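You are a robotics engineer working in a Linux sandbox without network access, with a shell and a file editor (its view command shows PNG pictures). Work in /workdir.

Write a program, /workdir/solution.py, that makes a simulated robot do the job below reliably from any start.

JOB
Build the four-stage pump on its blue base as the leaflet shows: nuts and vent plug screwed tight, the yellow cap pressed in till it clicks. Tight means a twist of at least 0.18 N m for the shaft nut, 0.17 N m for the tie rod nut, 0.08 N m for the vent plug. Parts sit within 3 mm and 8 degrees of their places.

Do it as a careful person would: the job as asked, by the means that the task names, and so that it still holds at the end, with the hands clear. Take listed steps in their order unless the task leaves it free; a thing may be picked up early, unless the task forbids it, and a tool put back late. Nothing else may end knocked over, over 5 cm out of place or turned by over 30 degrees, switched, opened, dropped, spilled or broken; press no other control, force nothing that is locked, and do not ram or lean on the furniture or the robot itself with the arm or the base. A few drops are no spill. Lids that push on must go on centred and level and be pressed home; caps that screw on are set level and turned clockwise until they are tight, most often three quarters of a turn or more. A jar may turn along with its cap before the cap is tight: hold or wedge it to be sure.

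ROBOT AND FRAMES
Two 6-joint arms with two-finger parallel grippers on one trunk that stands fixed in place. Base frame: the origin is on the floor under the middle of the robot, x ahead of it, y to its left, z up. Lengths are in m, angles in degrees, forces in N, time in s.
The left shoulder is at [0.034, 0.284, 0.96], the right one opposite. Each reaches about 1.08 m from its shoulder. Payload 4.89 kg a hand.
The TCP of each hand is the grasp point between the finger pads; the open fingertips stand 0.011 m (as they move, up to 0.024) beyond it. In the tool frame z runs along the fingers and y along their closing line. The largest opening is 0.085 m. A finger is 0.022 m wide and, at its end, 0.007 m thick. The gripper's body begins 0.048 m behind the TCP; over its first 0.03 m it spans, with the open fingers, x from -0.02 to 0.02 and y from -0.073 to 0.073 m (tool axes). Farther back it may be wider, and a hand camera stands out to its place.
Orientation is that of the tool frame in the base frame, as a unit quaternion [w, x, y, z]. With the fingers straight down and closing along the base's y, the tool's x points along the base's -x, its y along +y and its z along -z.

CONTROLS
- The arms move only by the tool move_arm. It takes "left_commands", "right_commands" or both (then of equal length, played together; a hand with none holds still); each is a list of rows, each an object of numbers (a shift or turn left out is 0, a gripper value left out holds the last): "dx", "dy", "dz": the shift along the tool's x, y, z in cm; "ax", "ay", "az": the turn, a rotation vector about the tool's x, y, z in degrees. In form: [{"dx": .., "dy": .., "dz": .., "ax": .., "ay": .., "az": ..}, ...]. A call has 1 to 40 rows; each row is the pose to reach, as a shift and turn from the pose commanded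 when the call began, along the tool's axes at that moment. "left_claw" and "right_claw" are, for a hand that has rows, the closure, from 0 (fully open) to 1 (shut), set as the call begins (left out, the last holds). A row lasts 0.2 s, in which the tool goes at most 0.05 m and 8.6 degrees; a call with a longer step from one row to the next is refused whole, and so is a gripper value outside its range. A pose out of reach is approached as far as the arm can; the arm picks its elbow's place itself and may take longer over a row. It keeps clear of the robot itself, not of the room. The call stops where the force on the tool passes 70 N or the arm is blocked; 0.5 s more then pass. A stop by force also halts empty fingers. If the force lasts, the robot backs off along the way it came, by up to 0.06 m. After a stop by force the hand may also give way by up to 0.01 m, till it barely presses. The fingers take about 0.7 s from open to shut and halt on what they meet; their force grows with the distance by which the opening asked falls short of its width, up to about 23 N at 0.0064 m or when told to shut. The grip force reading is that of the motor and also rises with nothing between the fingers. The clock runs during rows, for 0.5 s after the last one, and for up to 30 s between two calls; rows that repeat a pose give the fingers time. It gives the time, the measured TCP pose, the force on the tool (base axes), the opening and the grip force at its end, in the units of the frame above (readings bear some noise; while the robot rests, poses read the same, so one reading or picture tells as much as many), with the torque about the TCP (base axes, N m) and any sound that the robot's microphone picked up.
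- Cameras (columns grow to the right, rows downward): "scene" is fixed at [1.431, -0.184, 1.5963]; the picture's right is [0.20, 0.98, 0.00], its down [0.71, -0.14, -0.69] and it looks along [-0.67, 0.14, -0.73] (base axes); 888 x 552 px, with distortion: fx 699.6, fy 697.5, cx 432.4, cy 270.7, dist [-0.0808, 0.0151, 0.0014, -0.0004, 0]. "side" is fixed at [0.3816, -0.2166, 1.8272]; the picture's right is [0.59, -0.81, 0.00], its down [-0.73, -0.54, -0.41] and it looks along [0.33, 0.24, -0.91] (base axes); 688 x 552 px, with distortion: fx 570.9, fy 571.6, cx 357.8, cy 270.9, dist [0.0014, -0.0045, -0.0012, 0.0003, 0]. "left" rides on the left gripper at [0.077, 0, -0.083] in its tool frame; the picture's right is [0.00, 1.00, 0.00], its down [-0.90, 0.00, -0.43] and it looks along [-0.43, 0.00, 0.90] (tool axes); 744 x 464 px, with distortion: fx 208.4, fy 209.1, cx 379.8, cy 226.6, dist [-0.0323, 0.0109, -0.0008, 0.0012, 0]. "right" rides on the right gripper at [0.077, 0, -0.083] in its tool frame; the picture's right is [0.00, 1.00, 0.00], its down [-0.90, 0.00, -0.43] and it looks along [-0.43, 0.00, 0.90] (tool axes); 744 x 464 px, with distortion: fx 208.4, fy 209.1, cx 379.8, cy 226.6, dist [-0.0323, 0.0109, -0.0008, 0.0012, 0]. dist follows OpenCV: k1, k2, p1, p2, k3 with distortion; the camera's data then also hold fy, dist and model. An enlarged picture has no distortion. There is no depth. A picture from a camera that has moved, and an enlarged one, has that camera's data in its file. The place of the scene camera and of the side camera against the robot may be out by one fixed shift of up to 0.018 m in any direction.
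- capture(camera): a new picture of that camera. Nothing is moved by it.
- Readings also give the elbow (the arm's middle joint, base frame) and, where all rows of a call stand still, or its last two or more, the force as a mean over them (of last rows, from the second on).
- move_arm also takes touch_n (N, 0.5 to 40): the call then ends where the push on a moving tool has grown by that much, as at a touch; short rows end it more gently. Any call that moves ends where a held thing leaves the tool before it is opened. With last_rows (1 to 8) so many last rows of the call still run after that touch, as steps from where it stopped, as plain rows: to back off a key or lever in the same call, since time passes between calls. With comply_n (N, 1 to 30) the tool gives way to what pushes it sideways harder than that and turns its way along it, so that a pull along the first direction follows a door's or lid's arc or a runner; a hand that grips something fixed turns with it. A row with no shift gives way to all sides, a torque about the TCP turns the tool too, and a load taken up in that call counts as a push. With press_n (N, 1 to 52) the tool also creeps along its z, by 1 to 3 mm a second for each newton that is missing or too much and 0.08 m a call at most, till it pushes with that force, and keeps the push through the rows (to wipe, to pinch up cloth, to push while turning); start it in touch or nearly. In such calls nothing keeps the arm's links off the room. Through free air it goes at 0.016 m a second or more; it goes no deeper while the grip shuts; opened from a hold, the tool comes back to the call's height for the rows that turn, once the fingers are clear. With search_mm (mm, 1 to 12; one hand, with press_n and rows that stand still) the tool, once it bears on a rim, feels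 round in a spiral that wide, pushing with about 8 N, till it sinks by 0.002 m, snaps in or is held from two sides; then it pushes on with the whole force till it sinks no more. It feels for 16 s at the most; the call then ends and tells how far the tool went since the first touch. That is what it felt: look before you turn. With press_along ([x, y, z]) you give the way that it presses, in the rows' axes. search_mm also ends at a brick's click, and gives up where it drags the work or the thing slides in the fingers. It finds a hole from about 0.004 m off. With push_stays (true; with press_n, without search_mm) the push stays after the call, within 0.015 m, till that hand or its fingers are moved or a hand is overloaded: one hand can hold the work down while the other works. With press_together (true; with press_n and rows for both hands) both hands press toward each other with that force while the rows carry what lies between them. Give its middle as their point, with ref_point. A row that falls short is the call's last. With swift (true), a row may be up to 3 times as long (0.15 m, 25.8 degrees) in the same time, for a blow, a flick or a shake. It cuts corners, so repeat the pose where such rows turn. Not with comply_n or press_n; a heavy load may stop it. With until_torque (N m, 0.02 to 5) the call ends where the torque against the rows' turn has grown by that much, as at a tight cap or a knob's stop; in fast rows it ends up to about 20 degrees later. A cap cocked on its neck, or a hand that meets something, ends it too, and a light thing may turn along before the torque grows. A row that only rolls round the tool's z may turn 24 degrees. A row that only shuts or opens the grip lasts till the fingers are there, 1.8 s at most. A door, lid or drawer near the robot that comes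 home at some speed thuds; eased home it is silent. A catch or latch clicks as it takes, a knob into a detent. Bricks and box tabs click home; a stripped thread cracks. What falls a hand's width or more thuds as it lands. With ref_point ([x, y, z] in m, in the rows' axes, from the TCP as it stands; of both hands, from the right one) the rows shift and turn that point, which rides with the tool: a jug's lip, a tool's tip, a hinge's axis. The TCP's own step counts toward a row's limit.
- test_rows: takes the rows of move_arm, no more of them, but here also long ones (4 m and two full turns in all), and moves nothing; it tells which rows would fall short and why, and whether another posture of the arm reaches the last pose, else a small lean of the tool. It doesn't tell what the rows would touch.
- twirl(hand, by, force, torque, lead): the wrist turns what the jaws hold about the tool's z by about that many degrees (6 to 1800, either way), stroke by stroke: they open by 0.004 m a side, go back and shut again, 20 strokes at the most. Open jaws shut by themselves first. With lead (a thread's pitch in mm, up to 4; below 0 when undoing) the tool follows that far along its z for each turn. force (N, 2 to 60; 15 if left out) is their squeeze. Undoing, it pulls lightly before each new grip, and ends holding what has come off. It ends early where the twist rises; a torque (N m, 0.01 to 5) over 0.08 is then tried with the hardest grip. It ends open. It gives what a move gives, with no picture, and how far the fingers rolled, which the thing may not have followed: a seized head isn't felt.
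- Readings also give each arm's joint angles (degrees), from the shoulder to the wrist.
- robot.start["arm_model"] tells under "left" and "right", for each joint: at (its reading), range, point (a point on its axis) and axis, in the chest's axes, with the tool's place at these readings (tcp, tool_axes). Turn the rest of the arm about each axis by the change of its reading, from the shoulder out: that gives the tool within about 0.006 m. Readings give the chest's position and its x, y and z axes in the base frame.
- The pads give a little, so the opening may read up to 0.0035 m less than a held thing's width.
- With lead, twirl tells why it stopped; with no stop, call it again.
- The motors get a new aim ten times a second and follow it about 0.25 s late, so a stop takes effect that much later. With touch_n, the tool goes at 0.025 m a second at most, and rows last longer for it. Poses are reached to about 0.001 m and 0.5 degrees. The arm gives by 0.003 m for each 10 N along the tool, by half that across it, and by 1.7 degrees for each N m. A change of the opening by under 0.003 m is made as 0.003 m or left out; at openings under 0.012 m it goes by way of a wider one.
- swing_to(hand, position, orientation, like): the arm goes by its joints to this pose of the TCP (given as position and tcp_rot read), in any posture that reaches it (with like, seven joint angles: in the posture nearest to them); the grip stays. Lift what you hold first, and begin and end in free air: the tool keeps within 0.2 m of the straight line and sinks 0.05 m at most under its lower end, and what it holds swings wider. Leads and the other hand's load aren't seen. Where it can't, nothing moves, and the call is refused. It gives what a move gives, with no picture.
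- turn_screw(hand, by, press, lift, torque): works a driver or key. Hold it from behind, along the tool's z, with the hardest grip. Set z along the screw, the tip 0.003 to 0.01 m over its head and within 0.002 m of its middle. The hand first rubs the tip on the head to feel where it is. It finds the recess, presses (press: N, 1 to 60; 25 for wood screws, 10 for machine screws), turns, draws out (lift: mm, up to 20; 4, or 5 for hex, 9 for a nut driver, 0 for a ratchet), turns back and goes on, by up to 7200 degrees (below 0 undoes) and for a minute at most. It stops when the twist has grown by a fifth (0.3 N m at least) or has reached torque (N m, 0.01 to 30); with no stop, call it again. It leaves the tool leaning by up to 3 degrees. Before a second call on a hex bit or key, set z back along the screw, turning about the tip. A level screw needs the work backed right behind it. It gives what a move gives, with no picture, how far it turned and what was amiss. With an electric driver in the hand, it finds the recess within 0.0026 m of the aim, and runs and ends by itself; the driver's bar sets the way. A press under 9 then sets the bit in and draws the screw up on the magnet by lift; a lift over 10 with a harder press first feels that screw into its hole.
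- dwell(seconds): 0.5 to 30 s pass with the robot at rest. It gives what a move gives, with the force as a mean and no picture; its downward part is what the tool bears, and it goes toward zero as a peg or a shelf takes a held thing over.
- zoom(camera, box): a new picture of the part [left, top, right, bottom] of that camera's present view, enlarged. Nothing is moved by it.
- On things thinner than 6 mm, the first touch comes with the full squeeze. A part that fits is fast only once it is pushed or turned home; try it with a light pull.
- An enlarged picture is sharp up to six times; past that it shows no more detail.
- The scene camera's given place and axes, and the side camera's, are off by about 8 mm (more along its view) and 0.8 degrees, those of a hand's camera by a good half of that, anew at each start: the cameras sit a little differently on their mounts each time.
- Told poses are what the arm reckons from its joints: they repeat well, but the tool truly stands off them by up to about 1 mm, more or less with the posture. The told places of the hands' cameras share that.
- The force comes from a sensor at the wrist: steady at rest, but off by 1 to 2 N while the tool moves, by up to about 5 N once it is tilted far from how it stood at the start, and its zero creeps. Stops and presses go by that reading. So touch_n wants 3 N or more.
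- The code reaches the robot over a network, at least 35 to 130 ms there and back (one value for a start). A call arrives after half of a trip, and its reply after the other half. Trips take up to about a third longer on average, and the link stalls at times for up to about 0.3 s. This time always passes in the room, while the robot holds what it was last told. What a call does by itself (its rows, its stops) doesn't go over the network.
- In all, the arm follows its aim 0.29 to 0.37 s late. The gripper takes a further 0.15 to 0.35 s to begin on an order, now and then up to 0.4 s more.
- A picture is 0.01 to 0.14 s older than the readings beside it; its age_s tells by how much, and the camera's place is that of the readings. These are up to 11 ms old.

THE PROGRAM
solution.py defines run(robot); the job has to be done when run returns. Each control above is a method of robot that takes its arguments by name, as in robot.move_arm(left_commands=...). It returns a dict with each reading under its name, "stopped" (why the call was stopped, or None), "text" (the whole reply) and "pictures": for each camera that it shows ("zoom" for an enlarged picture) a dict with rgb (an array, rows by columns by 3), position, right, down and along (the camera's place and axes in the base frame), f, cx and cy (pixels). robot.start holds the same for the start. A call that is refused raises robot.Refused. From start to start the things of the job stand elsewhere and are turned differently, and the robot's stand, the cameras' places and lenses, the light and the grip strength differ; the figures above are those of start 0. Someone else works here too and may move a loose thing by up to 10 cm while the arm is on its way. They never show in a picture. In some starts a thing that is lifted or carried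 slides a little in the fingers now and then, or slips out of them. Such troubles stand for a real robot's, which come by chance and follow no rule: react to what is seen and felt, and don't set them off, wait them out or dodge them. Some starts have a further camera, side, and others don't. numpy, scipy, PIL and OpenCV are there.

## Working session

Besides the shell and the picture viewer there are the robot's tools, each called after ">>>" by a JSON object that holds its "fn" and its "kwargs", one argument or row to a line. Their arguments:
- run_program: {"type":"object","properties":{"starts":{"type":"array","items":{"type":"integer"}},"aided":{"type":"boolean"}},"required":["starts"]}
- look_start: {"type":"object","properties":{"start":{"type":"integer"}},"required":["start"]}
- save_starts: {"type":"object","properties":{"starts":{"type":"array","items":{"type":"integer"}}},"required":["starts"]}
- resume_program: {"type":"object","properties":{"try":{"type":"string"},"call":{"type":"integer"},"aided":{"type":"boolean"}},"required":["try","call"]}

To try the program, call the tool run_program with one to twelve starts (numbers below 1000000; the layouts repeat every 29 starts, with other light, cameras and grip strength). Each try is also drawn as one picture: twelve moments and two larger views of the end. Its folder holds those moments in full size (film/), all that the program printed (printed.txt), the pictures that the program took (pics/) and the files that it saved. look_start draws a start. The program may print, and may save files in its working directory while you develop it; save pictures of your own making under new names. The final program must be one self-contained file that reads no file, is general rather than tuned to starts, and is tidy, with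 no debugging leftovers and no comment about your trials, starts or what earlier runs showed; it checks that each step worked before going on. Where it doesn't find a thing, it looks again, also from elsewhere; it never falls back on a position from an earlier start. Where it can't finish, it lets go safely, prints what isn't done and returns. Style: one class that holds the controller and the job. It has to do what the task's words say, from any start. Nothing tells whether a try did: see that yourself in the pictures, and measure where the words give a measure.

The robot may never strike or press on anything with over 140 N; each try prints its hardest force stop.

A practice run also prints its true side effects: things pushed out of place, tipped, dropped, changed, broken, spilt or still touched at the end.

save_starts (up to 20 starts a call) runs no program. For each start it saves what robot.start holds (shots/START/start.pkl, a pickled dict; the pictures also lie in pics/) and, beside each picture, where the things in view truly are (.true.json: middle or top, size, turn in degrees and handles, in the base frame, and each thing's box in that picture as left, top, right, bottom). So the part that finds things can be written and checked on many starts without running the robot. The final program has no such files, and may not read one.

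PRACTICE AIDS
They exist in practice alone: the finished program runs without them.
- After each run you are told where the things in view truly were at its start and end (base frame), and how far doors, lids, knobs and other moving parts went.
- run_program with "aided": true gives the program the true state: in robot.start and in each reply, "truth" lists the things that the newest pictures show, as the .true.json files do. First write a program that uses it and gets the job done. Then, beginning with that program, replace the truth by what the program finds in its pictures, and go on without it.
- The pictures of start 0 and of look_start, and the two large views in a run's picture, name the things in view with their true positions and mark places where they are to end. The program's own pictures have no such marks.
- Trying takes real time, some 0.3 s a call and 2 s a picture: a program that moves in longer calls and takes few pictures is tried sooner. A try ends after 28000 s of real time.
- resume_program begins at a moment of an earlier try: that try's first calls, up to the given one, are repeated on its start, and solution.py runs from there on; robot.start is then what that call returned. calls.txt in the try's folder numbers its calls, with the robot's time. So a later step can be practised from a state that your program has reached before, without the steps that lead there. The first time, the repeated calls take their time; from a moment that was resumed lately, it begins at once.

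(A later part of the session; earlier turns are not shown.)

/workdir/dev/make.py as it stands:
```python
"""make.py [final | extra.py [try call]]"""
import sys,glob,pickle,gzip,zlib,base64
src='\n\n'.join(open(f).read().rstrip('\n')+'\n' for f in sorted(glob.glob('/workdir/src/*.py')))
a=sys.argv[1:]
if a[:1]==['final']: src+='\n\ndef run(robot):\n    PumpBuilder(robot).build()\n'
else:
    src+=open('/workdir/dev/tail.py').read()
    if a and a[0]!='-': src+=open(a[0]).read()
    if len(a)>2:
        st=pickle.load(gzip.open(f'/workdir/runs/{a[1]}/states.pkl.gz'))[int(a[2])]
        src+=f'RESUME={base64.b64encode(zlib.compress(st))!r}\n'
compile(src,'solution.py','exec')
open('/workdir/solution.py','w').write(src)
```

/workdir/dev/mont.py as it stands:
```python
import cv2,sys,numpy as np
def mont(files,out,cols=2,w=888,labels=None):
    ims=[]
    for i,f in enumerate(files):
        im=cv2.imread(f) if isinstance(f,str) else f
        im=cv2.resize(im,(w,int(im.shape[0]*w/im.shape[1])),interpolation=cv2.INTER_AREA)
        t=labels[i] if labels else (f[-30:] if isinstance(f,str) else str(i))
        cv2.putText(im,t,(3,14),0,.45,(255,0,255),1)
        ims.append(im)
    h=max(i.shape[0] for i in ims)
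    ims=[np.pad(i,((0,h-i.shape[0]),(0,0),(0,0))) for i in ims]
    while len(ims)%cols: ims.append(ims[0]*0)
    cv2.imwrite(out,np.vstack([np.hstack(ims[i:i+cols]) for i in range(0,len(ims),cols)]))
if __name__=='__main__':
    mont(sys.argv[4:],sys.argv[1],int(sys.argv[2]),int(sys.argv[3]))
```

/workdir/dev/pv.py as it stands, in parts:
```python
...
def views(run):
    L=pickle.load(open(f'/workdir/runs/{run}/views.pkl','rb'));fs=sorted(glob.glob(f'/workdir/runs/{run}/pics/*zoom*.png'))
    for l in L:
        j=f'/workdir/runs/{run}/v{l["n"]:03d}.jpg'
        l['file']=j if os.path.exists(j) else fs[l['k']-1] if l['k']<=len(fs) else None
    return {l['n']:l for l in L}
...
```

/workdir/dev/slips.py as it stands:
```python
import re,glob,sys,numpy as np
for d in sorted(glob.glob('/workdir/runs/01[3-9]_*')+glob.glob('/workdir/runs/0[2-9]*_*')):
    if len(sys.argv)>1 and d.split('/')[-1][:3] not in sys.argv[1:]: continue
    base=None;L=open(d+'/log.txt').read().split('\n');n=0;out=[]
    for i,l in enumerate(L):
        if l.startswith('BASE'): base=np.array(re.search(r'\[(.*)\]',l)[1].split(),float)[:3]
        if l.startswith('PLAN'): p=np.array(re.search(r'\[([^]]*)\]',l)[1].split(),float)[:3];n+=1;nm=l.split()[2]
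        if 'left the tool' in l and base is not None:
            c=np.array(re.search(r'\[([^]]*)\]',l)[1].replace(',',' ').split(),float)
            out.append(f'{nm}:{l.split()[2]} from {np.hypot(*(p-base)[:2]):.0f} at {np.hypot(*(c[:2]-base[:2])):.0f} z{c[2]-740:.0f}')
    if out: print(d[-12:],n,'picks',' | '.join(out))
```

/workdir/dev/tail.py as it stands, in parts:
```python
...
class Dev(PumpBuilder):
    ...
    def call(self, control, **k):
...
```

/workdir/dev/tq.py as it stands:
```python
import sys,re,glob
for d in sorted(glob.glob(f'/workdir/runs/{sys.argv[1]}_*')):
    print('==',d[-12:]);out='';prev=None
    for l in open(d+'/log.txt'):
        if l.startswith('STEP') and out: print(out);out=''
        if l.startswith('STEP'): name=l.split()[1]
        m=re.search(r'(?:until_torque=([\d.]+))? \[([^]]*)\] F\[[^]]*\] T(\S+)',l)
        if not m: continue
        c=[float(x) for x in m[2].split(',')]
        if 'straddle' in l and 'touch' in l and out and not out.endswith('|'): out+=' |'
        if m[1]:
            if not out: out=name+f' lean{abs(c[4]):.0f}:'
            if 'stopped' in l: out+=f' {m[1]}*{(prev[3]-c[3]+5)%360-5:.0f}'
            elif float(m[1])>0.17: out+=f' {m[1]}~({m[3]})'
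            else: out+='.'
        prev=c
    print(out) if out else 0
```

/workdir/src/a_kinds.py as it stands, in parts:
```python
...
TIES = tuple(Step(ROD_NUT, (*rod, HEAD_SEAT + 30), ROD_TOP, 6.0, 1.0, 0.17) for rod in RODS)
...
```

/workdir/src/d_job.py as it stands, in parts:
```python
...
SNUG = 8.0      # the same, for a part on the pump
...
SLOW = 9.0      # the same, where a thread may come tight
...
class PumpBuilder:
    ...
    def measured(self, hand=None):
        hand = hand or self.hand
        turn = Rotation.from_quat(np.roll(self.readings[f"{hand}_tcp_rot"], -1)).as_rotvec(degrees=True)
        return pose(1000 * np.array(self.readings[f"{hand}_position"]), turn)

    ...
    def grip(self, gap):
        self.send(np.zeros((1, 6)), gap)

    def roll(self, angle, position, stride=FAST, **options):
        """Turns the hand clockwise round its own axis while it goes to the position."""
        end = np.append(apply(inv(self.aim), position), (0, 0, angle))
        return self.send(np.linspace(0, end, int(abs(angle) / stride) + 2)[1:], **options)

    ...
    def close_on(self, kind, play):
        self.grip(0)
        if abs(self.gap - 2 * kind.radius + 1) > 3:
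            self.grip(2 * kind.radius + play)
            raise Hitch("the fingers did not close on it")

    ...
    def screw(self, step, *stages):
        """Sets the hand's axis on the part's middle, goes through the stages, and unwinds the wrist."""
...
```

>>> {"fn": "run_program", "kwargs": {
  "starts": [6,7,9,10,13,14,15,17,19,47]
}}

```text
start 6: the program ran to its end; ended at 1077 s after 513 calls; force stops 0; side effects: none; picture: runs/017_start6/film.png
truly, at the start (base frame, m): stage impeller middle [0.738, 0.353, 0.745], turned -14.0 degrees; stage sleeve middle [0.934, -0.075, 0.745], turned 146.0 degrees; stage chamber middle [0.756, -0.09, 0.752], turned -140.0 degrees; stage impeller middle [0.653, 0.393, 0.745], turned -31.0 degrees; stage sleeve middle [0.712, 0.017, 0.745], turned -30.0 degrees; stage chamber middle [0.659, -0.048, 0.752], turned -89.0 degrees; stage impeller middle [0.907, 0.495, 0.745], turned 42.0 degrees; stage sleeve middle [0.877, 0.158, 0.745], turned -172.0 degrees; stage chamber middle [0.862, -0.393, 0.752], turned 169.0 degrees; stage impeller middle [1.003, 0.408, 0.745], turned 51.0 degrees; stage sleeve middle [0.792, 0.198, 0.745], turned 179.0 degrees; stage chamber middle [0.724, -0.234, 0.752], turned -159.0 degrees; discharge head middle [0.875, -0.223, 0.76], turned -7.0 degrees; shaft nut middle [0.729, 0.18, 0.747], turned 67.0 degrees; tie rod nut middle [0.847, 0.321, 0.747], turned -88.0 degrees; tie rod nut middle [0.677, -0.139, 0.747], turned 8.0 degrees
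truly, at the end (base frame, m): stage impeller middle [0.835, 0.05, 0.787], turned -48.0 degrees; stage sleeve middle [0.835, 0.05, 0.864], turned -165.0 degrees; stage chamber middle [0.835, 0.05, 0.812], turned 179.0 degrees; stage impeller middle [0.835, 0.049, 0.831], turned -82.0 degrees; stage sleeve middle [0.835, 0.05, 0.842], turned 19.0 degrees; stage chamber middle [0.835, 0.05, 0.79], turned -129.0 degrees; stage impeller middle [0.835, 0.05, 0.809], turned 3.0 degrees; stage sleeve middle [0.835, 0.05, 0.798], turned 154.0 degrees; stage chamber middle [0.835, 0.049, 0.856], turned -141.0 degrees; stage impeller middle [0.835, 0.05, 0.853], turned -9.0 degrees; stage sleeve middle [0.835, 0.05, 0.82], turned 139.0 degrees; stage chamber middle [0.835, 0.049, 0.834], turned -109.0 degrees; discharge head middle [0.834, 0.05, 0.886], turned -90.0 degrees; shaft nut middle [0.835, 0.05, 0.877], turned 10.0 degrees; tie rod nut middle [0.835, 0.097, 0.903], turned 150.0 degrees; tie rod nut middle [0.835, 0.003, 0.903], turned 86.0 degrees
fitted 18 calls 513 t 1076.8 cpu 63

start 7: the program ran to its end; ended at 1154 s after 510 calls; force stops 0; side effects: none; picture: runs/017_start7/film.png
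truly, at the start (base frame, m): stage impeller middle [0.71, 0.274, 0.745], turned 27.0 degrees; stage sleeve middle [0.648, -0.038, 0.745], turned 87.0 degrees; stage chamber middle [0.674, -0.141, 0.752], turned 83.0 degrees; stage impeller middle [0.903, 0.237, 0.745], turned 74.0 degrees; stage sleeve middle [0.706, 0.071, 0.745], turned 21.0 degrees; stage chamber middle [0.667, -0.33, 0.752], turned 26.0 degrees; stage impeller middle [1.083, 0.302, 0.745], turned 13.0 degrees; stage sleeve middle [0.703, 0.133, 0.745], turned 1.0 degrees; stage chamber middle [0.787, -0.122, 0.752], turned 90.0 degrees; stage impeller middle [0.934, 0.313, 0.745], turned 111.0 degrees; stage sleeve middle [0.72, 0.396, 0.745], turned 4.0 degrees; stage chamber middle [0.688, -0.228, 0.752], turned 14.0 degrees; discharge head middle [0.913, -0.186, 0.76], turned -15.0 degrees; shaft nut middle [0.895, 0.383, 0.747], turned -121.0 degrees; tie rod nut middle [0.809, 0.277, 0.747], turned 124.0 degrees; tie rod nut middle [0.754, 0.205, 0.747], turned -14.0 degrees
truly, at the end (base frame, m): stage impeller middle [0.835, 0.05, 0.809], turned 68.0 degrees; stage sleeve middle [0.835, 0.05, 0.864], turned 130.0 degrees; stage chamber middle [0.835, 0.05, 0.79], turned 44.0 degrees; stage impeller middle [0.835, 0.05, 0.831], turned 21.0 degrees; stage sleeve middle [0.835, 0.05, 0.842], turned 67.0 degrees; stage chamber middle [0.835, 0.05, 0.856], turned 76.0 degrees; stage impeller middle [0.835, 0.05, 0.853], turned 67.0 degrees; stage sleeve middle [0.835, 0.05, 0.82], turned -41.0 degrees; stage chamber middle [0.835, 0.05, 0.834], turned 142.0 degrees; stage impeller middle [0.835, 0.05, 0.787], turned 69.0 degrees; stage sleeve middle [0.835, 0.05, 0.798], turned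 -41.0 degrees; stage chamber middle [0.835, 0.05, 0.812], turned 55.0 degrees; discharge head middle [0.835, 0.05, 0.886], turned -91.0 degrees; shaft nut middle [0.835, 0.05, 0.877], turned -85.0 degrees; tie rod nut middle [0.835, 0.003, 0.903], turned -52.0 degrees; tie rod nut middle [0.835, 0.097, 0.903], turned -160.0 degrees
fitted 18 calls 510 t 1153.8 cpu 76

start 9: the program ran to its end; ended at 1148 s after 537 calls; force stops 0; side effects: none; picture: runs/017_start9/film.png
truly, at the start (base frame, m): stage impeller middle [0.833, 0.275, 0.745], turned -46.0 degrees; stage sleeve middle [0.922, 0.019, 0.745], turned -177.0 degrees; stage chamber middle [0.765, -0.125, 0.752], turned -93.0 degrees; stage impeller middle [0.926, 0.444, 0.745], turned 43.0 degrees; stage sleeve middle [0.84, -0.057, 0.745], turned 48.0 degrees; stage chamber middle [0.671, -0.067, 0.752], turned 148.0 degrees; stage impeller middle [0.927, 0.203, 0.745], turned 9.0 degrees; stage sleeve middle [0.953, -0.021, 0.745], turned 175.0 degrees; stage chamber middle [0.938, -0.333, 0.752], turned -130.0 degrees; stage impeller middle [0.728, 0.251, 0.745], turned 31.0 degrees; stage sleeve middle [0.849, 0.206, 0.745], turned -178.0 degrees; stage chamber middle [0.677, -0.419, 0.752], turned 74.0 degrees; discharge head middle [0.889, -0.141, 0.76], turned 88.0 degrees; shaft nut middle [0.746, 0.132, 0.747], turned 29.0 degrees; tie rod nut middle [0.693, 0.015, 0.747], turned -22.0 degrees; tie rod nut middle [0.706, -0.261, 0.747], turned -142.0 degrees
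truly, at the end (base frame, m): stage impeller middle [0.835, 0.05, 0.853], turned -97.0 degrees; stage sleeve middle [0.835, 0.05, 0.842], turned 152.0 degrees; stage chamber middle [0.835, 0.05, 0.812], turned -134.0 degrees; stage impeller middle [0.835, 0.05, 0.809], turned 76.0 degrees; stage sleeve middle [0.835, 0.05, 0.82], turned 28.0 degrees; stage chamber middle [0.835, 0.05, 0.79], turned 111.0 degrees; stage impeller middle [0.835, 0.05, 0.831], turned -41.0 degrees; stage sleeve middle [0.835, 0.05, 0.864], turned -106.0 degrees; stage chamber middle [0.835, 0.049, 0.834], turned -80.0 degrees; stage impeller middle [0.835, 0.05, 0.787], turned 77.0 degrees; stage sleeve middle [0.835, 0.05, 0.798], turned 147.0 degrees; stage chamber middle [0.835, 0.05, 0.856], turned 124.0 degrees; discharge head middle [0.835, 0.05, 0.886], turned -91.0 degrees; shaft nut middle [0.835, 0.05, 0.877], turned 38.0 degrees; tie rod nut middle [0.835, 0.097, 0.903], turned -125.0 degrees; tie rod nut middle [0.835, 0.003, 0.903], turned -87.0 degrees
chamber: it is no longer where it was
shaft nut: it slipped out of the fingers
fitted 18 calls 537 t 1147.6 cpu 73

start 10: the program ran to its end; ended at 1123 s after 521 calls; force stops 0; side effects: none; picture: runs/017_start10/film.png
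truly, at the start (base frame, m): stage impeller middle [0.903, 0.207, 0.745], turned -72.0 degrees; stage sleeve middle [0.899, 0.409, 0.745], turned -124.0 degrees; stage chamber middle [0.64, -0.363, 0.752], turned -63.0 degrees; stage impeller middle [1.075, 0.259, 0.745], turned -64.0 degrees; stage sleeve middle [0.94, 0.27, 0.745], turned 136.0 degrees; stage chamber middle [0.779, -0.217, 0.752], turned 32.0 degrees; stage impeller middle [0.7, 0.322, 0.745], turned -5.0 degrees; stage sleeve middle [0.721, 0.035, 0.745], turned 119.0 degrees; stage chamber middle [0.954, -0.013, 0.752], turned 7.0 degrees; stage impeller middle [0.792, 0.172, 0.745], turned 140.0 degrees; stage sleeve middle [0.989, 0.404, 0.745], turned -49.0 degrees; stage chamber middle [0.912, -0.359, 0.752], turned 92.0 degrees; discharge head middle [0.941, -0.201, 0.76], turned 92.0 degrees; shaft nut middle [0.829, 0.294, 0.747], turned 135.0 degrees; tie rod nut middle [0.672, -0.187, 0.747], turned -70.0 degrees; tie rod nut middle [0.879, -0.14, 0.747], turned -175.0 degrees
truly, at the end (base frame, m): stage impeller middle [0.835, -0.001, 0.831], turned -23.0 degrees; stage sleeve middle [0.835, 0.0, 0.798], turned -83.0 degrees; stage chamber middle [0.835, 0.0, 0.812], turned -102.0 degrees; stage impeller middle [0.835, -0.001, 0.853], turned -15.0 degrees; stage sleeve middle [0.835, -0.001, 0.842], turned 85.0 degrees; stage chamber middle [0.835, 0.0, 0.79], turned 69.0 degrees; stage impeller middle [0.835, 0.0, 0.809], turned -47.0 degrees; stage sleeve middle [0.835, 0.0, 0.82], turned 159.0 degrees; stage chamber middle [0.834, -0.001, 0.856], turned 47.0 degrees; stage impeller middle [0.835, 0.0, 0.787], turned -178.0 degrees; stage sleeve middle [0.835, 0.0, 0.864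], turned -100.0 degrees; stage chamber middle [0.835, -0.001, 0.834], turned 142.0 degrees; discharge head middle [0.834, 0.0, 0.886], turned -90.0 degrees; shaft nut middle [0.835, 0.0, 0.877], turned 158.0 degrees; tie rod nut middle [0.835, 0.047, 0.903], turned -174.0 degrees; tie rod nut middle [0.835, -0.047, 0.903], turned -117.0 degrees
fitted 18 calls 521 t 1122.9 cpu 71

start 13: the program ran to its end; ended at 1192 s after 546 calls; force stops 0; side effects: none; picture: runs/017_start13/film.png
truly, at the start (base frame, m): stage impeller middle [0.661, 0.238, 0.745], turned 15.0 degrees; stage sleeve middle [0.822, 0.24, 0.745], turned 175.0 degrees; stage chamber middle [0.933, -0.1, 0.752], turned -21.0 degrees; stage impeller middle [0.836, 0.4, 0.745], turned 79.0 degrees; stage sleeve middle [0.804, 0.475, 0.745], turned 100.0 degrees; stage chamber middle [0.66, -0.117, 0.752], turned -153.0 degrees; stage impeller middle [0.725, 0.495, 0.745], turned 157.0 degrees; stage sleeve middle [0.739, 0.153, 0.745], turned 141.0 degrees; stage chamber middle [0.686, -0.017, 0.752], turned -98.0 degrees; stage impeller middle [0.99, 0.496, 0.745], turned 38.0 degrees; stage sleeve middle [0.64, 0.178, 0.745], turned -39.0 degrees; stage chamber middle [0.978, -0.202, 0.752], turned 50.0 degrees; discharge head middle [0.724, -0.336, 0.76], turned 27.0 degrees; shaft nut middle [0.673, 0.361, 0.747], turned -165.0 degrees; tie rod nut middle [0.769, 0.413, 0.747], turned 97.0 degrees; tie rod nut middle [0.816, -0.024, 0.747], turned -127.0 degrees
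truly, at the end (base frame, m): stage impeller middle [0.835, 0.1, 0.831], turned -36.0 degrees; stage sleeve middle [0.835, 0.1, 0.798], turned 129.0 degrees; stage chamber middle [0.835, 0.1, 0.856], turned 40.0 degrees; stage impeller middle [0.835, 0.1, 0.809], turned 39.0 degrees; stage sleeve middle [0.835, 0.1, 0.864], turned 51.0 degrees; stage chamber middle [0.835, 0.099, 0.79], turned 168.0 degrees; stage impeller middle [0.835, 0.1, 0.787], turned -152.0 degrees; stage sleeve middle [0.835, 0.1, 0.82], turned 102.0 degrees; stage chamber middle [0.835, 0.099, 0.812], turned -137.0 degrees; stage impeller middle [0.835, 0.1, 0.853], turned -22.0 degrees; stage sleeve middle [0.835, 0.1, 0.842], turned -89.0 degrees; stage chamber middle [0.835, 0.1, 0.834], turned 111.0 degrees; discharge head middle [0.835, 0.1, 0.886], turned -90.0 degrees; shaft nut middle [0.835, 0.1, 0.877], turned -139.0 degrees; tie rod nut middle [0.835, 0.147, 0.903], turned 7.0 degrees; tie rod nut middle [0.835, 0.053, 0.903], turned -93.0 degrees
shaft nut: it slipped out of the fingers
discharge head: it is no longer where it was
fitted 18 calls 546 t 1191.9 cpu 94

start 14: the program ran to its end; ended at 1286 s after 604 calls; force stops 0; side effects: none; picture: runs/017_start14/film.png
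truly, at the start (base frame, m): stage impeller middle [0.855, 0.614, 0.745], turned -120.0 degrees; stage sleeve middle [0.842, 0.301, 0.745], turned 115.0 degrees; stage chamber middle [0.717, -0.015, 0.752], turned -24.0 degrees; stage impeller middle [0.786, 0.275, 0.745], turned -91.0 degrees; stage sleeve middle [0.946, 0.529, 0.745], turned -105.0 degrees; stage chamber middle [0.713, -0.119, 0.752], turned 24.0 degrees; stage impeller middle [0.814, 0.356, 0.745], turned -85.0 degrees; stage sleeve middle [0.715, 0.447, 0.745], turned -9.0 degrees; stage chamber middle [0.896, -0.307, 0.752], turned 163.0 degrees; stage impeller middle [0.626, 0.302, 0.745], turned 11.0 degrees; stage sleeve middle [0.652, 0.563, 0.745], turned -57.0 degrees; stage chamber middle [0.821, -0.075, 0.752], turned 122.0 degrees; discharge head middle [0.718, -0.297, 0.76], turned 71.0 degrees; shaft nut middle [0.885, 0.381, 0.747], turned 9.0 degrees; tie rod nut middle [0.644, -0.122, 0.747], turned 66.0 degrees; tie rod nut middle [0.895, 0.297, 0.747], turned -110.0 degrees
truly, at the end (base frame, m): stage impeller middle [0.835, 0.15, 0.809], turned -165.0 degrees; stage sleeve middle [0.835, 0.15, 0.82], turned 74.0 degrees; stage chamber middle [0.835, 0.15, 0.812], turned -68.0 degrees; stage impeller middle [0.834, 0.15, 0.831], turned -141.0 degrees; stage sleeve middle [0.835, 0.15, 0.842], turned -155.0 degrees; stage chamber middle [0.835, 0.15, 0.79], turned -16.0 degrees; stage impeller middle [0.835, 0.15, 0.787], turned -122.0 degrees; stage sleeve middle [0.835, 0.15, 0.798], turned -56.0 degrees; stage chamber middle [0.835, 0.15, 0.856], turned -136.0 degrees; stage impeller middle [0.835, 0.15, 0.853], turned 40.0 degrees; stage sleeve middle [0.835,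 0.15, 0.864], turned -142.0 degrees; stage chamber middle [0.835, 0.15, 0.834], turned 72.0 degrees; discharge head middle [0.835, 0.15, 0.886], turned -91.0 degrees; shaft nut middle [0.835, 0.15, 0.877], turned -75.0 degrees; tie rod nut middle [0.835, 0.103, 0.903], turned 145.0 degrees; tie rod nut middle [0.835, 0.197, 0.903], turned 131.0 degrees
impeller: it slipped out of the fingers
impeller: it slipped out of the fingers
sleeve: it slipped out of the fingers
discharge head: it slipped out of the fingers
fitted 18 calls 604 t 1286.2 cpu 113

start 15: the program ran to its end; ended at 1140 s after 516 calls; force stops 0; side effects: none; picture: runs/017_start15/film.png
truly, at the start (base frame, m): stage impeller middle [0.775, -0.089, 0.745], turned -83.0 degrees; stage sleeve middle [0.688, 0.226, 0.745], turned -91.0 degrees; stage chamber middle [0.861, -0.414, 0.752], turned 104.0 degrees; stage impeller middle [0.671, 0.372, 0.745], turned -128.0 degrees; stage sleeve middle [0.962, 0.296, 0.745], turned 112.0 degrees; stage chamber middle [0.696, -0.172, 0.752], turned 100.0 degrees; stage impeller middle [0.96, 0.029, 0.745], turned -115.0 degrees; stage sleeve middle [0.917, 0.326, 0.745], turned -39.0 degrees; stage chamber middle [0.87, -0.115, 0.752], turned -41.0 degrees; stage impeller middle [0.828, 0.235, 0.745], turned 88.0 degrees; stage sleeve middle [0.779, 0.369, 0.745], turned 20.0 degrees; stage chamber middle [0.658, -0.363, 0.752], turned -38.0 degrees; discharge head middle [0.941, -0.302, 0.76], turned 92.0 degrees; shaft nut middle [0.745, 0.202, 0.747], turned 130.0 degrees; tie rod nut middle [0.69, -0.245, 0.747], turned 10.0 degrees; tie rod nut middle [0.812, 0.167, 0.747], turned -128.0 degrees
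truly, at the end (base frame, m): stage impeller middle [0.835, 0.05, 0.831], turned -33.0 degrees; stage sleeve middle [0.835, 0.05, 0.864], turned -142.0 degrees; stage chamber middle [0.834, 0.05, 0.812], turned 155.0 degrees; stage impeller middle [0.835, 0.05, 0.787], turned -85.0 degrees; stage sleeve middle [0.835, 0.05, 0.798], turned 71.0 degrees; stage chamber middle [0.835, 0.05, 0.79], turned 58.0 degrees; stage impeller middle [0.835, 0.049, 0.853], turned 14.0 degrees; stage sleeve middle [0.834, 0.05, 0.82], turned -79.0 degrees; stage chamber middle [0.835, 0.05, 0.856], turned 9.0 degrees; stage impeller middle [0.835, 0.05, 0.809], turned 47.0 degrees; stage sleeve middle [0.835, 0.05, 0.842], turned -31.0 degrees; stage chamber middle [0.835, 0.05, 0.834], turned 11.0 degrees; discharge head middle [0.835, 0.05, 0.886], turned -90.0 degrees; shaft nut middle [0.835, 0.05, 0.877], turned 53.0 degrees; tie rod nut middle [0.835, 0.003, 0.903], turned 32.0 degrees; tie rod nut middle [0.835, 0.097, 0.903], turned 161.0 degrees
impeller: it is no longer where it was
fitted 18 calls 516 t 1139.8 cpu 71

start 17: the program ran to its end; ended at 1204 s after 543 calls; force stops 0; side effects: none; picture: runs/017_start17/film.png
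truly, at the start (base frame, m): stage impeller middle [0.79, 0.253, 0.745], turned 155.0 degrees; stage sleeve middle [0.949, 0.298, 0.745], turned 163.0 degrees; stage chamber middle [0.713, -0.099, 0.752], turned -114.0 degrees; stage impeller middle [0.784, 0.172, 0.745], turned 73.0 degrees; stage sleeve middle [0.922, 0.113, 0.745], turned 67.0 degrees; stage chamber middle [0.636, -0.317, 0.752], turned 15.0 degrees; stage impeller middle [1.04, 0.421, 0.745], turned 31.0 degrees; stage sleeve middle [0.824, 0.333, 0.745], turned -1.0 degrees; stage chamber middle [0.679, 0.156, 0.752], turned -144.0 degrees; stage impeller middle [0.895, 0.202, 0.745], turned 180.0 degrees; stage sleeve middle [0.883, 0.271, 0.745], turned -139.0 degrees; stage chamber middle [0.782, -0.426, 0.752], turned 57.0 degrees; discharge head middle [0.937, -0.326, 0.76], turned -39.0 degrees; shaft nut middle [0.681, 0.306, 0.747], turned -117.0 degrees; tie rod nut middle [0.872, -0.134, 0.747], turned 52.0 degrees; tie rod nut middle [0.832, -0.088, 0.747], turned -130.0 degrees
truly, at the end (base frame, m): stage impeller middle [0.835, 0.05, 0.809], turned 114.0 degrees; stage sleeve middle [0.835, 0.05, 0.82], turned 123.0 degrees; stage chamber middle [0.835, 0.049, 0.812], turned -74.0 degrees; stage impeller middle [0.835, 0.05, 0.787], turned 120.0 degrees; stage sleeve middle [0.835, 0.05, 0.864], turned 23.0 degrees; stage chamber middle [0.835, 0.05, 0.834], turned 65.0 degrees; stage impeller middle [0.835, 0.05, 0.853], turned -49.0 degrees; stage sleeve middle [0.835, 0.05, 0.842], turned -51.0 degrees; stage chamber middle [0.835, 0.049, 0.79], turned 178.0 degrees; stage impeller middle [0.835, 0.05, 0.831], turned 129.0 degrees; stage sleeve middle [0.835, 0.05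, 0.798], turned 175.0 degrees; stage chamber middle [0.834, 0.05, 0.856], turned 111.0 degrees; discharge head middle [0.835, 0.05, 0.886], turned -91.0 degrees; shaft nut middle [0.835, 0.05, 0.877], turned 176.0 degrees; tie rod nut middle [0.835, 0.003, 0.903], turned 94.0 degrees; tie rod nut middle [0.835, 0.097, 0.903], turned 135.0 degrees
sleeve: it is no longer where it was
chamber: it slipped out of the fingers
fitted 18 calls 543 t 1204.0 cpu 73

start 19: the program ran to its end; ended at 1187 s after 543 calls; force stops 0; side effects: none; picture: runs/017_start19/film.png
truly, at the start (base frame, m): stage impeller middle [0.783, 0.112, 0.745], turned 80.0 degrees; stage sleeve middle [0.739, 0.249, 0.745], turned 32.0 degrees; stage chamber middle [0.823, -0.521, 0.752], turned -153.0 degrees; stage impeller middle [0.694, 0.154, 0.745], turned -111.0 degrees; stage sleeve middle [0.981, -0.084, 0.745], turned 55.0 degrees; stage chamber middle [0.654, -0.235, 0.752], turned -81.0 degrees; stage impeller middle [0.703, -0.054, 0.745], turned 35.0 degrees; stage sleeve middle [0.922, 0.114, 0.745], turned 16.0 degrees; stage chamber middle [0.848, -0.229, 0.752], turned 32.0 degrees; stage impeller middle [0.938, 0.33, 0.745], turned 155.0 degrees; stage sleeve middle [0.886, 0.124, 0.745], turned 176.0 degrees; stage chamber middle [0.692, -0.525, 0.752], turned -40.0 degrees; discharge head middle [0.948, -0.416, 0.76], turned 38.0 degrees; shaft nut middle [0.887, 0.051, 0.747], turned -87.0 degrees; tie rod nut middle [0.66, -0.416, 0.747], turned 16.0 degrees; tie rod nut middle [0.74, -0.187, 0.747], turned -113.0 degrees
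truly, at the end (base frame, m): stage impeller middle [0.835, -0.05, 0.809], turned 37.0 degrees; stage sleeve middle [0.835, -0.05, 0.842], turned -21.0 degrees; stage chamber middle [0.835, -0.05, 0.79], turned 167.0 degrees; stage impeller middle [0.835, -0.05, 0.787], turned -149.0 degrees; stage sleeve middle [0.835, -0.05, 0.864], turned -58.0 degrees; stage chamber middle [0.834, -0.051, 0.812], turned -122.0 degrees; stage impeller middle [0.835, -0.05, 0.831], turned -16.0 degrees; stage sleeve middle [0.835, -0.05, 0.798], turned -41.0 degrees; stage chamber middle [0.835, -0.051, 0.856], turned -18.0 degrees; stage impeller middle [0.835, -0.05, 0.853], turned 102.0 degrees; stage sleeve middle [0.835, -0.05, 0.82], turned 121.0 degrees; stage chamber middle [0.834, -0.051, 0.834], turned -88.0 degrees; discharge head middle [0.834, -0.05, 0.886], turned -90.0 degrees; shaft nut middle [0.835, -0.05, 0.877], turned -83.0 degrees; tie rod nut middle [0.835, -0.097, 0.903], turned 21.0 degrees; tie rod nut middle [0.835, -0.003, 0.903], turned -172.0 degrees
chamber: it slipped out of the fingers
fitted 18 calls 543 t 1187.0 cpu 77

start 47: the program ran to its end; ended at 1269 s after 591 calls; force stops 0; side effects: none; picture: runs/017_start47/film.png
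truly, at the start (base frame, m): stage impeller middle [0.717, 0.479, 0.745], turned -53.0 degrees; stage sleeve middle [0.996, 0.521, 0.745], turned -51.0 degrees; stage chamber middle [0.978, -0.328, 0.752], turned 19.0 degrees; stage impeller middle [1.12, 0.408, 0.745], turned 87.0 degrees; stage sleeve middle [0.814, 0.31, 0.745], turned 162.0 degrees; stage chamber middle [0.736, 0.045, 0.752], turned 12.0 degrees; stage impeller middle [0.907, 0.246, 0.745], turned 90.0 degrees; stage sleeve middle [0.874, 0.494, 0.745], turned 33.0 degrees; stage chamber middle [0.845, -0.346, 0.752], turned -169.0 degrees; stage impeller middle [0.789, 0.233, 0.745], turned 140.0 degrees; stage sleeve middle [0.785, 0.404, 0.745], turned -152.0 degrees; stage chamber middle [0.825, -0.052, 0.752], turned -109.0 degrees; discharge head middle [0.995, 0.01, 0.76], turned 83.0 degrees; shaft nut middle [0.839, 0.392, 0.747], turned -171.0 degrees; tie rod nut middle [0.771, 0.113, 0.747], turned -178.0 degrees; tie rod nut middle [0.767, 0.363, 0.747], turned -13.0 degrees
truly, at the end (base frame, m): stage impeller middle [0.885, 0.099, 0.787], turned -97.0 degrees; stage sleeve middle [0.885, 0.099, 0.864], turned -110.0 degrees; stage chamber middle [0.885, 0.1, 0.834], turned 66.0 degrees; stage impeller middle [0.885, 0.1, 0.853], turned 128.0 degrees; stage sleeve middle [0.885, 0.1, 0.798], turned 125.0 degrees; stage chamber middle [0.885, 0.1, 0.812], turned 55.0 degrees; stage impeller middle [0.885, 0.1, 0.831], turned 137.0 degrees; stage sleeve middle [0.884, 0.1, 0.842], turned 79.0 degrees; stage chamber middle [0.885, 0.099, 0.856], turned 140.0 degrees; stage impeller middle [0.885, 0.099, 0.809], turned 179.0 degrees; stage sleeve middle [0.885, 0.099, 0.82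], turned 170.0 degrees; stage chamber middle [0.885, 0.1, 0.79], turned -148.0 degrees; discharge head middle [0.884, 0.099, 0.886], turned -90.0 degrees; shaft nut middle [0.885, 0.099, 0.877], turned -133.0 degrees; tie rod nut middle [0.885, 0.052, 0.903], turned -4.0 degrees; tie rod nut middle [0.885, 0.147, 0.903], turned -157.0 degrees
chamber: it slipped out of the fingers
fitted 18 calls 591 t 1268.8 cpu 71
```

```bash
cd /workdir; python3 dev/tq.py 017 | sed 's/ lean0//g' | cut -c1-170; grep -h -o "heard: [a-z, ]*" runs/017_*/log.txt | sed 's/ stopped.*//' | sort | uniq -c; python3 dev/slips.py 017; grep -h -E "^(GLANCE|GAUGE|SLID)" runs/017_*/log.txt | cut -c1-110
```

```text
== /017_start10
12:...... 0.12*177 0.2*14 0.32*12 0.2*1
14:...... 0.12*282
15:..... 0.13*240 | 0.21*105 0.3*107 0.19*1 | 0.22*10 0.3*1 0.23*12 | 0.19*3 0.3*9 0.19*1
16:... 0.08*76 0.14*8 0.14*8 0.1*2
== /017_start13
12:...... 0.12*172 0.21*19 0.32*16 0.2*2
14:...... 0.13*274
15:..... 0.16*301 | 0.21*89 0.31*80 0.19*4 | 0.23*18 0.3*1 0.19*15 | 0.21*5 0.3*6 0.19*14
16:... 0.09*76 0.11*7 0.14*4 0.15*7
== /017_start14
12:...... 0.16*178 0.23*20 0.32*20 0.2*4
14:...... 0.12*300
15:..... 0.12*149 | 0.2*161 0.3*143 0.21*9 | 0.19*16 0.3*3 0.19*17 | 0.19*9 0.3*7 0.19*1
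16:... 0.09*74 0.17*17 0.14*4 0.1*2
== /017_start15
12:...... 0.12*172 0.2*17 0.33*37 0.2*1
14:...... 0.12*264
15:..... 0.14*308 | 0.2*116 0.3*52 0.21*8 | 0.19*4 0.3*22 0.24*6 | 0.19*3 0.3*22 0.19*5
16:... 0.09*75 0.12*9 0.14*9 0.1*2
== /017_start17
12:...... 0.12*175 0.2*13 0.32*7 0.2*1
14:...... 0.12*274
15:..... 0.12*274 | 0.2*92 0.3*104 0.19*4 | 0.19*4 0.3*23 0.2*5 | 0.19*1 0.31*20 0.19*4
16:... 0.1*82 0.1*2 0.14*3 0.1*2
== /017_start19
12:...... 0.12*170 0.22*27 0.33*33 0.2*3
14:...... 0.12*249
15:...... 0.12*114 | 0.19*15 0.3*66 0.19*23 | 0.23*11 0.33*32 0.19*10 | 0.2*2 0.3*8 0.21*27
16:... 0.11*83 0.11*2 0.14*3 0.11*2
== /017_start47
12:...... 0.12*312 0.23*24 0.32~(0.15) 0.2*2
14:.......
15 lean2:..... 0.12*141 | 0.19*129 0.3~(0.07) 0.19*159 | 0.19*3 0.32~(0.08) 0.19*3 | 0.2*13 0.3~(0.1) 0.2*24
16:... 0.08*75 0.11*8 0.14*3 0.11*2
== s/017_start6
12:...... 0.14*168 0.2*18 0.33*8 0.25*6
14:...... 0.12*300
15:..... 0.12*182 | 0.19*158 0.3*58 0.21*12 | 0.19*15 0.37*8 0.23*2 | 0.19*10 0.32*37 0.19*1
16:... 0.08*77 0.11*5 0.14*5 0.13*3
== s/017_start7
12:...... 0.12*164 0.2*32 0.32~(0.22) 0.22*11
14:.......
15:..... 0.12*117 | 0.19*70 0.3~(0.16) 0.19*11 | 0.19*29 0.32~(0.03) 0.19*64 | 0.2*13 0.32~(0.12) 0.21*37
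16:... 0.08*77 0.12*10 0.14*7 0.1*2
== s/017_start9
12:...... 0.13*165 0.21*23 0.34*17 0.2*3
14:...... 0.12*291
15:..... 0.12*186 | 0.19*181 0.33*108 0.22*9 | 0.19*1 0.32*8 0.19*0 | 0.19*1 0.3*20 0.21*6
16:... 0.11*79 0.1*3 0.14*6 0.12*2
     10 heard: snap 
      1 heard: thud
/017_start13 21 picks shaft:carry from 307 at 254 z79
/017_start14 23 picks impeller:carry from 135 at 137 z72 | impeller:carry from 259 at 2 z186 | sleeve:carry from 452 at 126 z104 | discharge:carry from 463 at 417 z88
/017_start17 20 picks chamber:carry from 480 at 419 z81
/017_start19 19 picks chamber:carry from 471 at 372 z78
/017_start47 24 picks chamber:carry from 448 at 426 z79
s/017_start9 20 picks shaft:carry from 121 at 115 z100
GLANCE failed tie rod nut call 393 
GAUGE tie rod nut call 398 0.83 
SLID chamber call 175 [ 0.74 -0.01  2.12] [ 0.   -0.33  0.  ] 0.90 
SLID chamber call 152 [-0.13 -0.01  4.84] [-0.    0.16  0.  ] 0.97 
SLID chamber call 154 [ 0.04 -0.01  2.54] [-0.  0.  0.] 0.97 
GAUGE impeller call 174 inf 
SLID sleeve call 212 [-0.59  0.19 -0.54] [ 0.   -0.05  0.  ] 1.00 
SLID chamber call 288 [ 1.76 -0.01  4.43] [ 0.   -0.19 -0.  ] 0.92 
GLANCE failed tie rod nut call 408 
GAUGE tie rod nut call 413 0.62 
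GLANCE failed cap call 537 
GAUGE cap call 542 0.32 
SLID chamber call 204 [0.13 0.02 5.64] [-0.   -0.05 -0.  ] 0.96 
GLANCE failed sleeve call 245 
GAUGE sleeve call 250 -0.65 
SLID impeller call 68 [ 0.49 -0.02  2.86] [-0.    0.51  0.  ] 0.96 
SLID chamber call 187 [ 0.47 -0.05  5.53] [-0.   -0.16  0.  ] 0.94 
SLID impeller call 214 [-1.53 -0.41  2.49] [ 0.    0.15 -0.  ] 0.97 
SLID impeller call 185 [ 0.86  0.08 -1.31] [ 0.   -0.07 -0.  ] 0.85 
GLANCE failed sleeve call 166 
GAUGE sleeve call 171 -0.09 
```

```bash
cd /workdir/dev; python3 - <<'E'
from pv import *
fs=[];ls=[]
for d in sorted(glob.glob('/workdir/runs/017_*')):
    r=d.split('/')[-1];L=views(r);n=max(L);fs.append(L[n]['file']);ls.append(f"{r} {n}")
mont(fs,'/tmp/m.png',5,360,ls)
E
```

```text
(no output)
```

View /tmp/m.png

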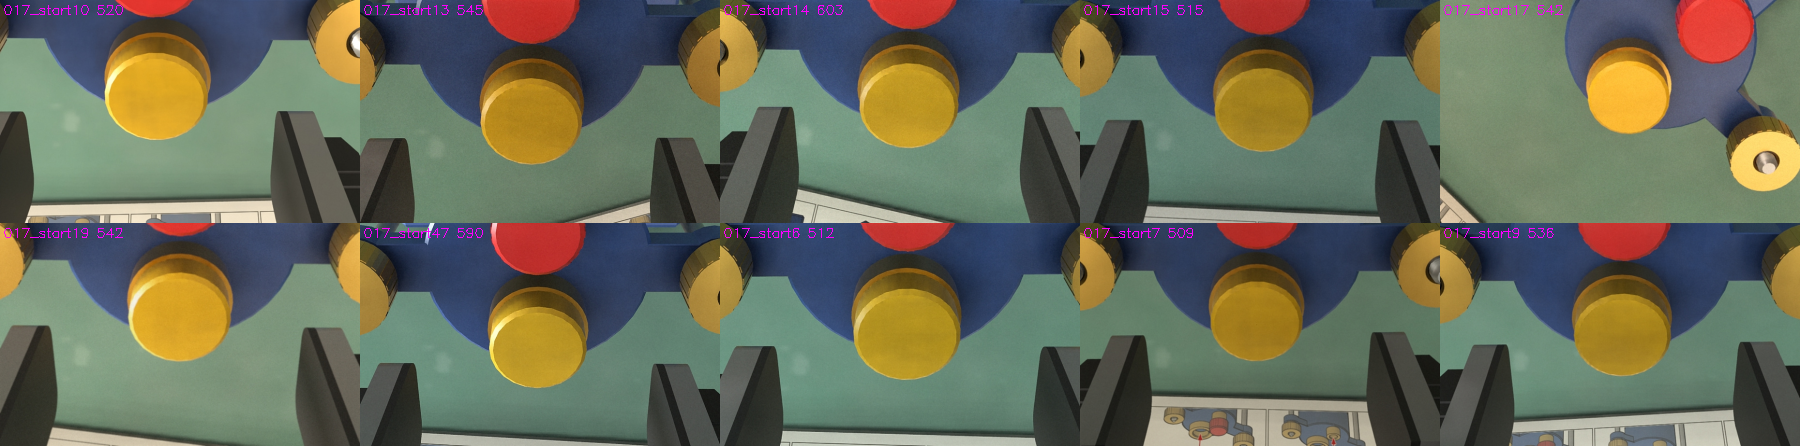

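```bash
cd /workdir; for s in 47 7; do awk '/^STEP 12/,/^STEP 16/' runs/017_start$s/log.txt | grep -E "until_torque" | sed 's/stopped in row/row/; s/(\(left\|right\) hand).*asked//; s/; the commanded.*//' | cut -c1-150 | awk '!/until_torque=0.1[2-5].*gap [0-9.]* @/'; done; grep -h "" runs/017_start47/calls.txt | sed -n '385,390p' | cut -c1-300
```

```text
  332 t718.5 turn l 37 until_torque=0.12 [883.9, 100.2, 897.8, -159.9, -0.2] F[0.4, 0.3, -0.5] T-0.06 gap 25.2 row 36 
  336 t726.2 turn l 37 until_torque=0.23 [885.2, 99.8, 899.4, 128.3, 0.2] F[1.9, 0.0, -0.2] T-0.11 gap 25.2 row 4 
  340 t739.1 turn l 27 until_torque=0.32 [884.0, 99.8, 898.1, -132.4, -0.6] F[1.0, -1.0, -0.2] T0.15 gap 25.9 @974
  344 t745.8 turn l 37 until_torque=0.2 [885.3, 100.2, 898.8, 150.3, 0.3] F[1.2, 1.1, 0.5] T-0.05 gap 25.2 row 2 
  457 t998.8 turn l 14 until_torque=0.12 [883.1, 53.2, 922.5, 8.8, 2.1] F[1.5, 0.0, 1.1] T-0.1 gap 21.2 row 8 
  464 t1011.7 turn l 37 until_torque=0.19 [882.9, 53.1, 922.3, 20.9, 1.5] F[-0.1, 0.3, 0.3] T-0.06 gap 21.2 row 17 
  468 t1025.1 turn l 27 until_torque=0.3 [883.0, 52.7, 922.3, -135.2, -0.5] F[1.2, -2.1, 0.5] T0.07 gap 22.0 @1666
  472 t1038.0 turn l 37 until_torque=0.19 [884.0, 53.7, 922.3, -9.4, 1.6] F[1.8, -0.7, 0.0] T-0.04 gap 21.2 row 20 
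  480 t1050.0 turn l 37 until_torque=0.19 [884.8, 147.2, 922.2, 152.6, -0.1] F[0.7, 0.0, 0.3] T-0.01 gap 21.6 row 2 
  484 t1062.6 turn l 27 until_torque=0.32 [884.4, 146.9, 921.8, -129.3, -0.3] F[-0.5, -0.1, 0.2] T0.08 gap 22.0 @1778
  488 t1069.2 turn l 37 until_torque=0.19 [884.7, 147.1, 922.8, 152.1, 0.1] F[1.2, 0.3, 0.3] T-0.03 gap 21.6 row 3 
  496 t1082.8 turn l 37 until_torque=0.2 [883.9, 53.6, 922.7, 136.2, -1.2] F[2.5, 0.9, 0.6] T-0.05 gap 21.6 row 4 
  500 t1096.1 turn l 27 until_torque=0.3 [883.1, 52.4, 922.4, -135.4, -0.8] F[0.9, -1.2, 0.6] T0.1 gap 21.6 @1868
  504 t1103.8 turn l 37 until_torque=0.2 [884.2, 53.4, 923.2, 125.9, -1.2] F[1.3, -1.2, 0.4] T0.01 gap 21.6 row 4 
  266 t594.5 turn l 14 until_torque=0.16 [835.2, 49.4, 899.9, 178.9, -0.1] F[2.2, -3.8, 0.4] T0.03 gap 25.4 @773
  270 t608.0 turn l 37 until_torque=0.12 [835.2, 48.9, 900.8, -15.2, 0.2] F[-0.9, 0.7, 0.8] T-0.09 gap 25.4 row 19 
  274 t615.5 turn l 37 until_torque=0.2 [834.5, 49.5, 900.9, 116.7, -0.3] F[-1.4, 0.9, 0.3] T-0.15 gap 25.4 row 5 
  278 t628.0 turn l 27 until_torque=0.32 [835.2, 49.5, 900.0, -136.0, 0.1] F[0.9, 0.0, 0.2] T0.22 gap 25.7 @884
  282 t635.1 turn l 37 until_torque=0.22 [834.8, 49.3, 900.7, 137.4, -0.2] F[-0.7, 0.2, 0.2] T-0.05 gap 25.4 row 4 
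  380 t864.6 turn l 14 until_torque=0.12 [834.9, 2.6, 924.5, 29.0, -0.1] F[0.0, 0.1, 0.4] T-0.11 gap 21.1 row 6 
  387 t875.4 turn l 37 until_torque=0.19 [834.7, 2.4, 924.5, 75.2, 0.1] F[0.0, 1.0, 0.0] T-0.08 gap 21.1 row 9 
  391 t888.3 turn l 27 until_torque=0.3 [835.8, 3.1, 923.6, -139.3, -0.0] F[-2.1, 1.9, 0.3] T0.16 gap 21.5 @1548
  395 t895.3 turn l 37 until_torque=0.19 [835.1, 2.0, 924.8, 134.7, -0.0] F[0.2, -0.1, 0.3] T-0.09 gap 21.1 row 3 
  403 t909.9 turn l 37 until_torque=0.19 [834.8, 96.2, 924.2, 122.5, -0.1] F[0.6, 0.4, 0.0] T-0.01 gap 21.1 row 5 
  407 t922.6 turn l 27 until_torque=0.32 [835.5, 96.8, 924.2, -133.2, 0.2] F[0.8, 0.3, 0.1] T0.03 gap 21.8 @1647
  411 t931.6 turn l 37 until_torque=0.19 [834.8, 96.5, 924.2, 87.6, -0.0] F[0.9, 0.1, 0.2] T-0.03 gap 21.5 row 9 
  419 t944.9 turn l 37 until_torque=0.2 [834.8, 2.1, 924.4, 132.0, -0.1] F[0.2, -0.5, 0.6] T-0.11 gap 21.1 row 4 
  423 t957.5 turn l 27 until_torque=0.32 [835.2, 2.7, 923.8, -139.1, 0.4] F[-1.4, 0.1, 0.4] T0.12 gap 21.8 @1746
  427 t966.1 turn l 37 until_torque=0.21 [834.9, 2.5, 924.3, 108.1, -0.4] F[-0.7, 0.4, 0.5] T0.02 gap 21.5 row 6 
385 834.9 s zoom
386 836.1 s move_arm
387 838.2 s move_arm
388 839.5 s move_arm
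389 839.6 s zoom
390 840.6 s move_arm
```

```bash
cd /workdir; grep "^STEP 1[5-7]" runs/017_start47/log.txt; cat > dev/x5.py <<'E'
class Job(Dev):
    def probe(self,step,centre):
        for th in (0.02,0.03,0.045):
            self.roll(self.wrist-100,centre); y=self.wrist
            r=self.roll(200,centre,SLOW,until_torque=th); print('air',th,r,round(y-self.wrist))
        for th in (0.18,0.2,0.22,0.24,0.26,0.28):
            self.roll(self.wrist-60,centre); idle=self.twist; self.close_on(step.kind,SNUG); y=self.wrist; t0=self.twist; g=self.readings[self.hand+'_gripper_force']
            r=self.roll(120,centre,SLOW,until_torque=th+idle-t0); print('abs',th,'idle',idle,'closed',t0,r,round(y-self.wrist),'after',self.twist,'grip',g)
            self.grip(2*step.kind.radius+SNUG)
        self.roll(self.wrist,centre)
        o=self.call('twirl',hand=self.hand,by=90,force=60,torque=0.25,lead=1); print([l for l in o['text'].split('\n') if not l.startswith(('left_','right_','chest'))])
        self.aims[self.hand]=self.measured()
    def build(self):
        for s in TIES: self.screw(s,self.probe)
E
N=$(grep "^STEP 16" runs/017_start47/log.txt | head -1 | awk '{print $NF}'); echo $N; python3 dev/make.py dev/x5.py 017_start47 $N
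```

```text
STEP 15 tie rod nut at call 420 
STEP 16 vent plug at call 506 
STEP 17 cap at call 553 
506
```

>>> {"fn": "resume_program", "kwargs": {
  "try": "017_start47",
  "call": 506
}}

```text
start 47: the program ran to its end; ended at 1286 s after 73 calls; force stops 0; side effects: none; picture: runs/018_start47/film.png
truly, at the start (base frame, m): stage impeller middle [0.717, 0.479, 0.745], turned -53.0 degrees; stage sleeve middle [0.996, 0.521, 0.745], turned -51.0 degrees; stage chamber middle [0.978, -0.328, 0.752], turned 19.0 degrees; stage impeller middle [1.12, 0.408, 0.745], turned 87.0 degrees; stage sleeve middle [0.814, 0.31, 0.745], turned 162.0 degrees; stage chamber middle [0.736, 0.045, 0.752], turned 12.0 degrees; stage impeller middle [0.907, 0.246, 0.745], turned 90.0 degrees; stage sleeve middle [0.874, 0.494, 0.745], turned 33.0 degrees; stage chamber middle [0.845, -0.346, 0.752], turned -169.0 degrees; stage impeller middle [0.789, 0.233, 0.745], turned 140.0 degrees; stage sleeve middle [0.785, 0.404, 0.745], turned -152.0 degrees; stage chamber middle [0.825, -0.052, 0.752], turned -109.0 degrees; discharge head middle [0.995, 0.01, 0.76], turned 83.0 degrees; shaft nut middle [0.839, 0.392, 0.747], turned -171.0 degrees; tie rod nut middle [0.771, 0.113, 0.747], turned -178.0 degrees; tie rod nut middle [0.767, 0.363, 0.747], turned -13.0 degrees
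truly, at the end (base frame, m): stage impeller middle [0.885, 0.099, 0.787], turned -97.0 degrees; stage sleeve middle [0.885, 0.099, 0.864], turned -110.0 degrees; stage chamber middle [0.885, 0.1, 0.834], turned 66.0 degrees; stage impeller middle [0.885, 0.1, 0.853], turned 128.0 degrees; stage sleeve middle [0.885, 0.1, 0.798], turned 125.0 degrees; stage chamber middle [0.885, 0.1, 0.812], turned 55.0 degrees; stage impeller middle [0.885, 0.1, 0.831], turned 137.0 degrees; stage sleeve middle [0.884, 0.1, 0.842], turned 79.0 degrees; stage chamber middle [0.885, 0.099, 0.856], turned 140.0 degrees; stage impeller middle [0.885, 0.099, 0.809], turned 179.0 degrees; stage sleeve middle [0.885, 0.099, 0.82], turned 170.0 degrees; stage chamber middle [0.885, 0.1, 0.79], turned -149.0 degrees; discharge head middle [0.884, 0.099, 0.886], turned -90.0 degrees; shaft nut middle [0.885, 0.099, 0.877], turned -133.0 degrees; tie rod nut middle [0.885, 0.052, 0.903], turned -23.0 degrees; tie rod nut middle [0.885, 0.147, 0.903], turned -157.0 degrees
air 0.02 False 200
air 0.03 False 200
air 0.045 False 200
abs 0.18 idle 0.03 closed 0.01 True 17 after -0.03 grip 20.8
abs 0.2 idle 0.02 closed 0.03 True 17 after -0.05 grip 20.4
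abs 0.22 idle 0.02 closed 0.04 True 17 after -0.04 grip 20.8
abs 0.24 idle 0.03 closed 0.02 True 106 after 0.01 grip 21.2
abs 0.26 idle 0.04 closed 0.04 False 120 after 0.11 grip 20.8
abs 0.28 idle 0.02 closed 0.02 False 120 after 0.1 grip 20.3
['t: 1192.5', 'fingers rolled: 90.0', 'strokes: 2']
air 0.02 False 200
air 0.03 False 200
air 0.045 False 200
abs 0.18 idle 0.03 closed 0.04 True 4 after -0.07 grip 20.0
abs 0.2 idle 0.03 closed 0.07 True 3 after -0.08 grip 20.6
abs 0.22 idle 0.05 closed 0.05 False 120 after 0.07 grip 20.8
abs 0.24 idle 0.01 closed 0.0 True 74 after -0.01 grip 21.2
abs 0.26 idle 0.02 closed 0.01 False 120 after 0.12 grip 20.8
abs 0.28 idle 0.01 closed 0.01 False 120 after 0.17 grip 21.0
['t: 1284.3', 'fingers rolled: 90.0', 'strokes: 2']
fitted 16 calls 579 t 1285.8 cpu 2
```

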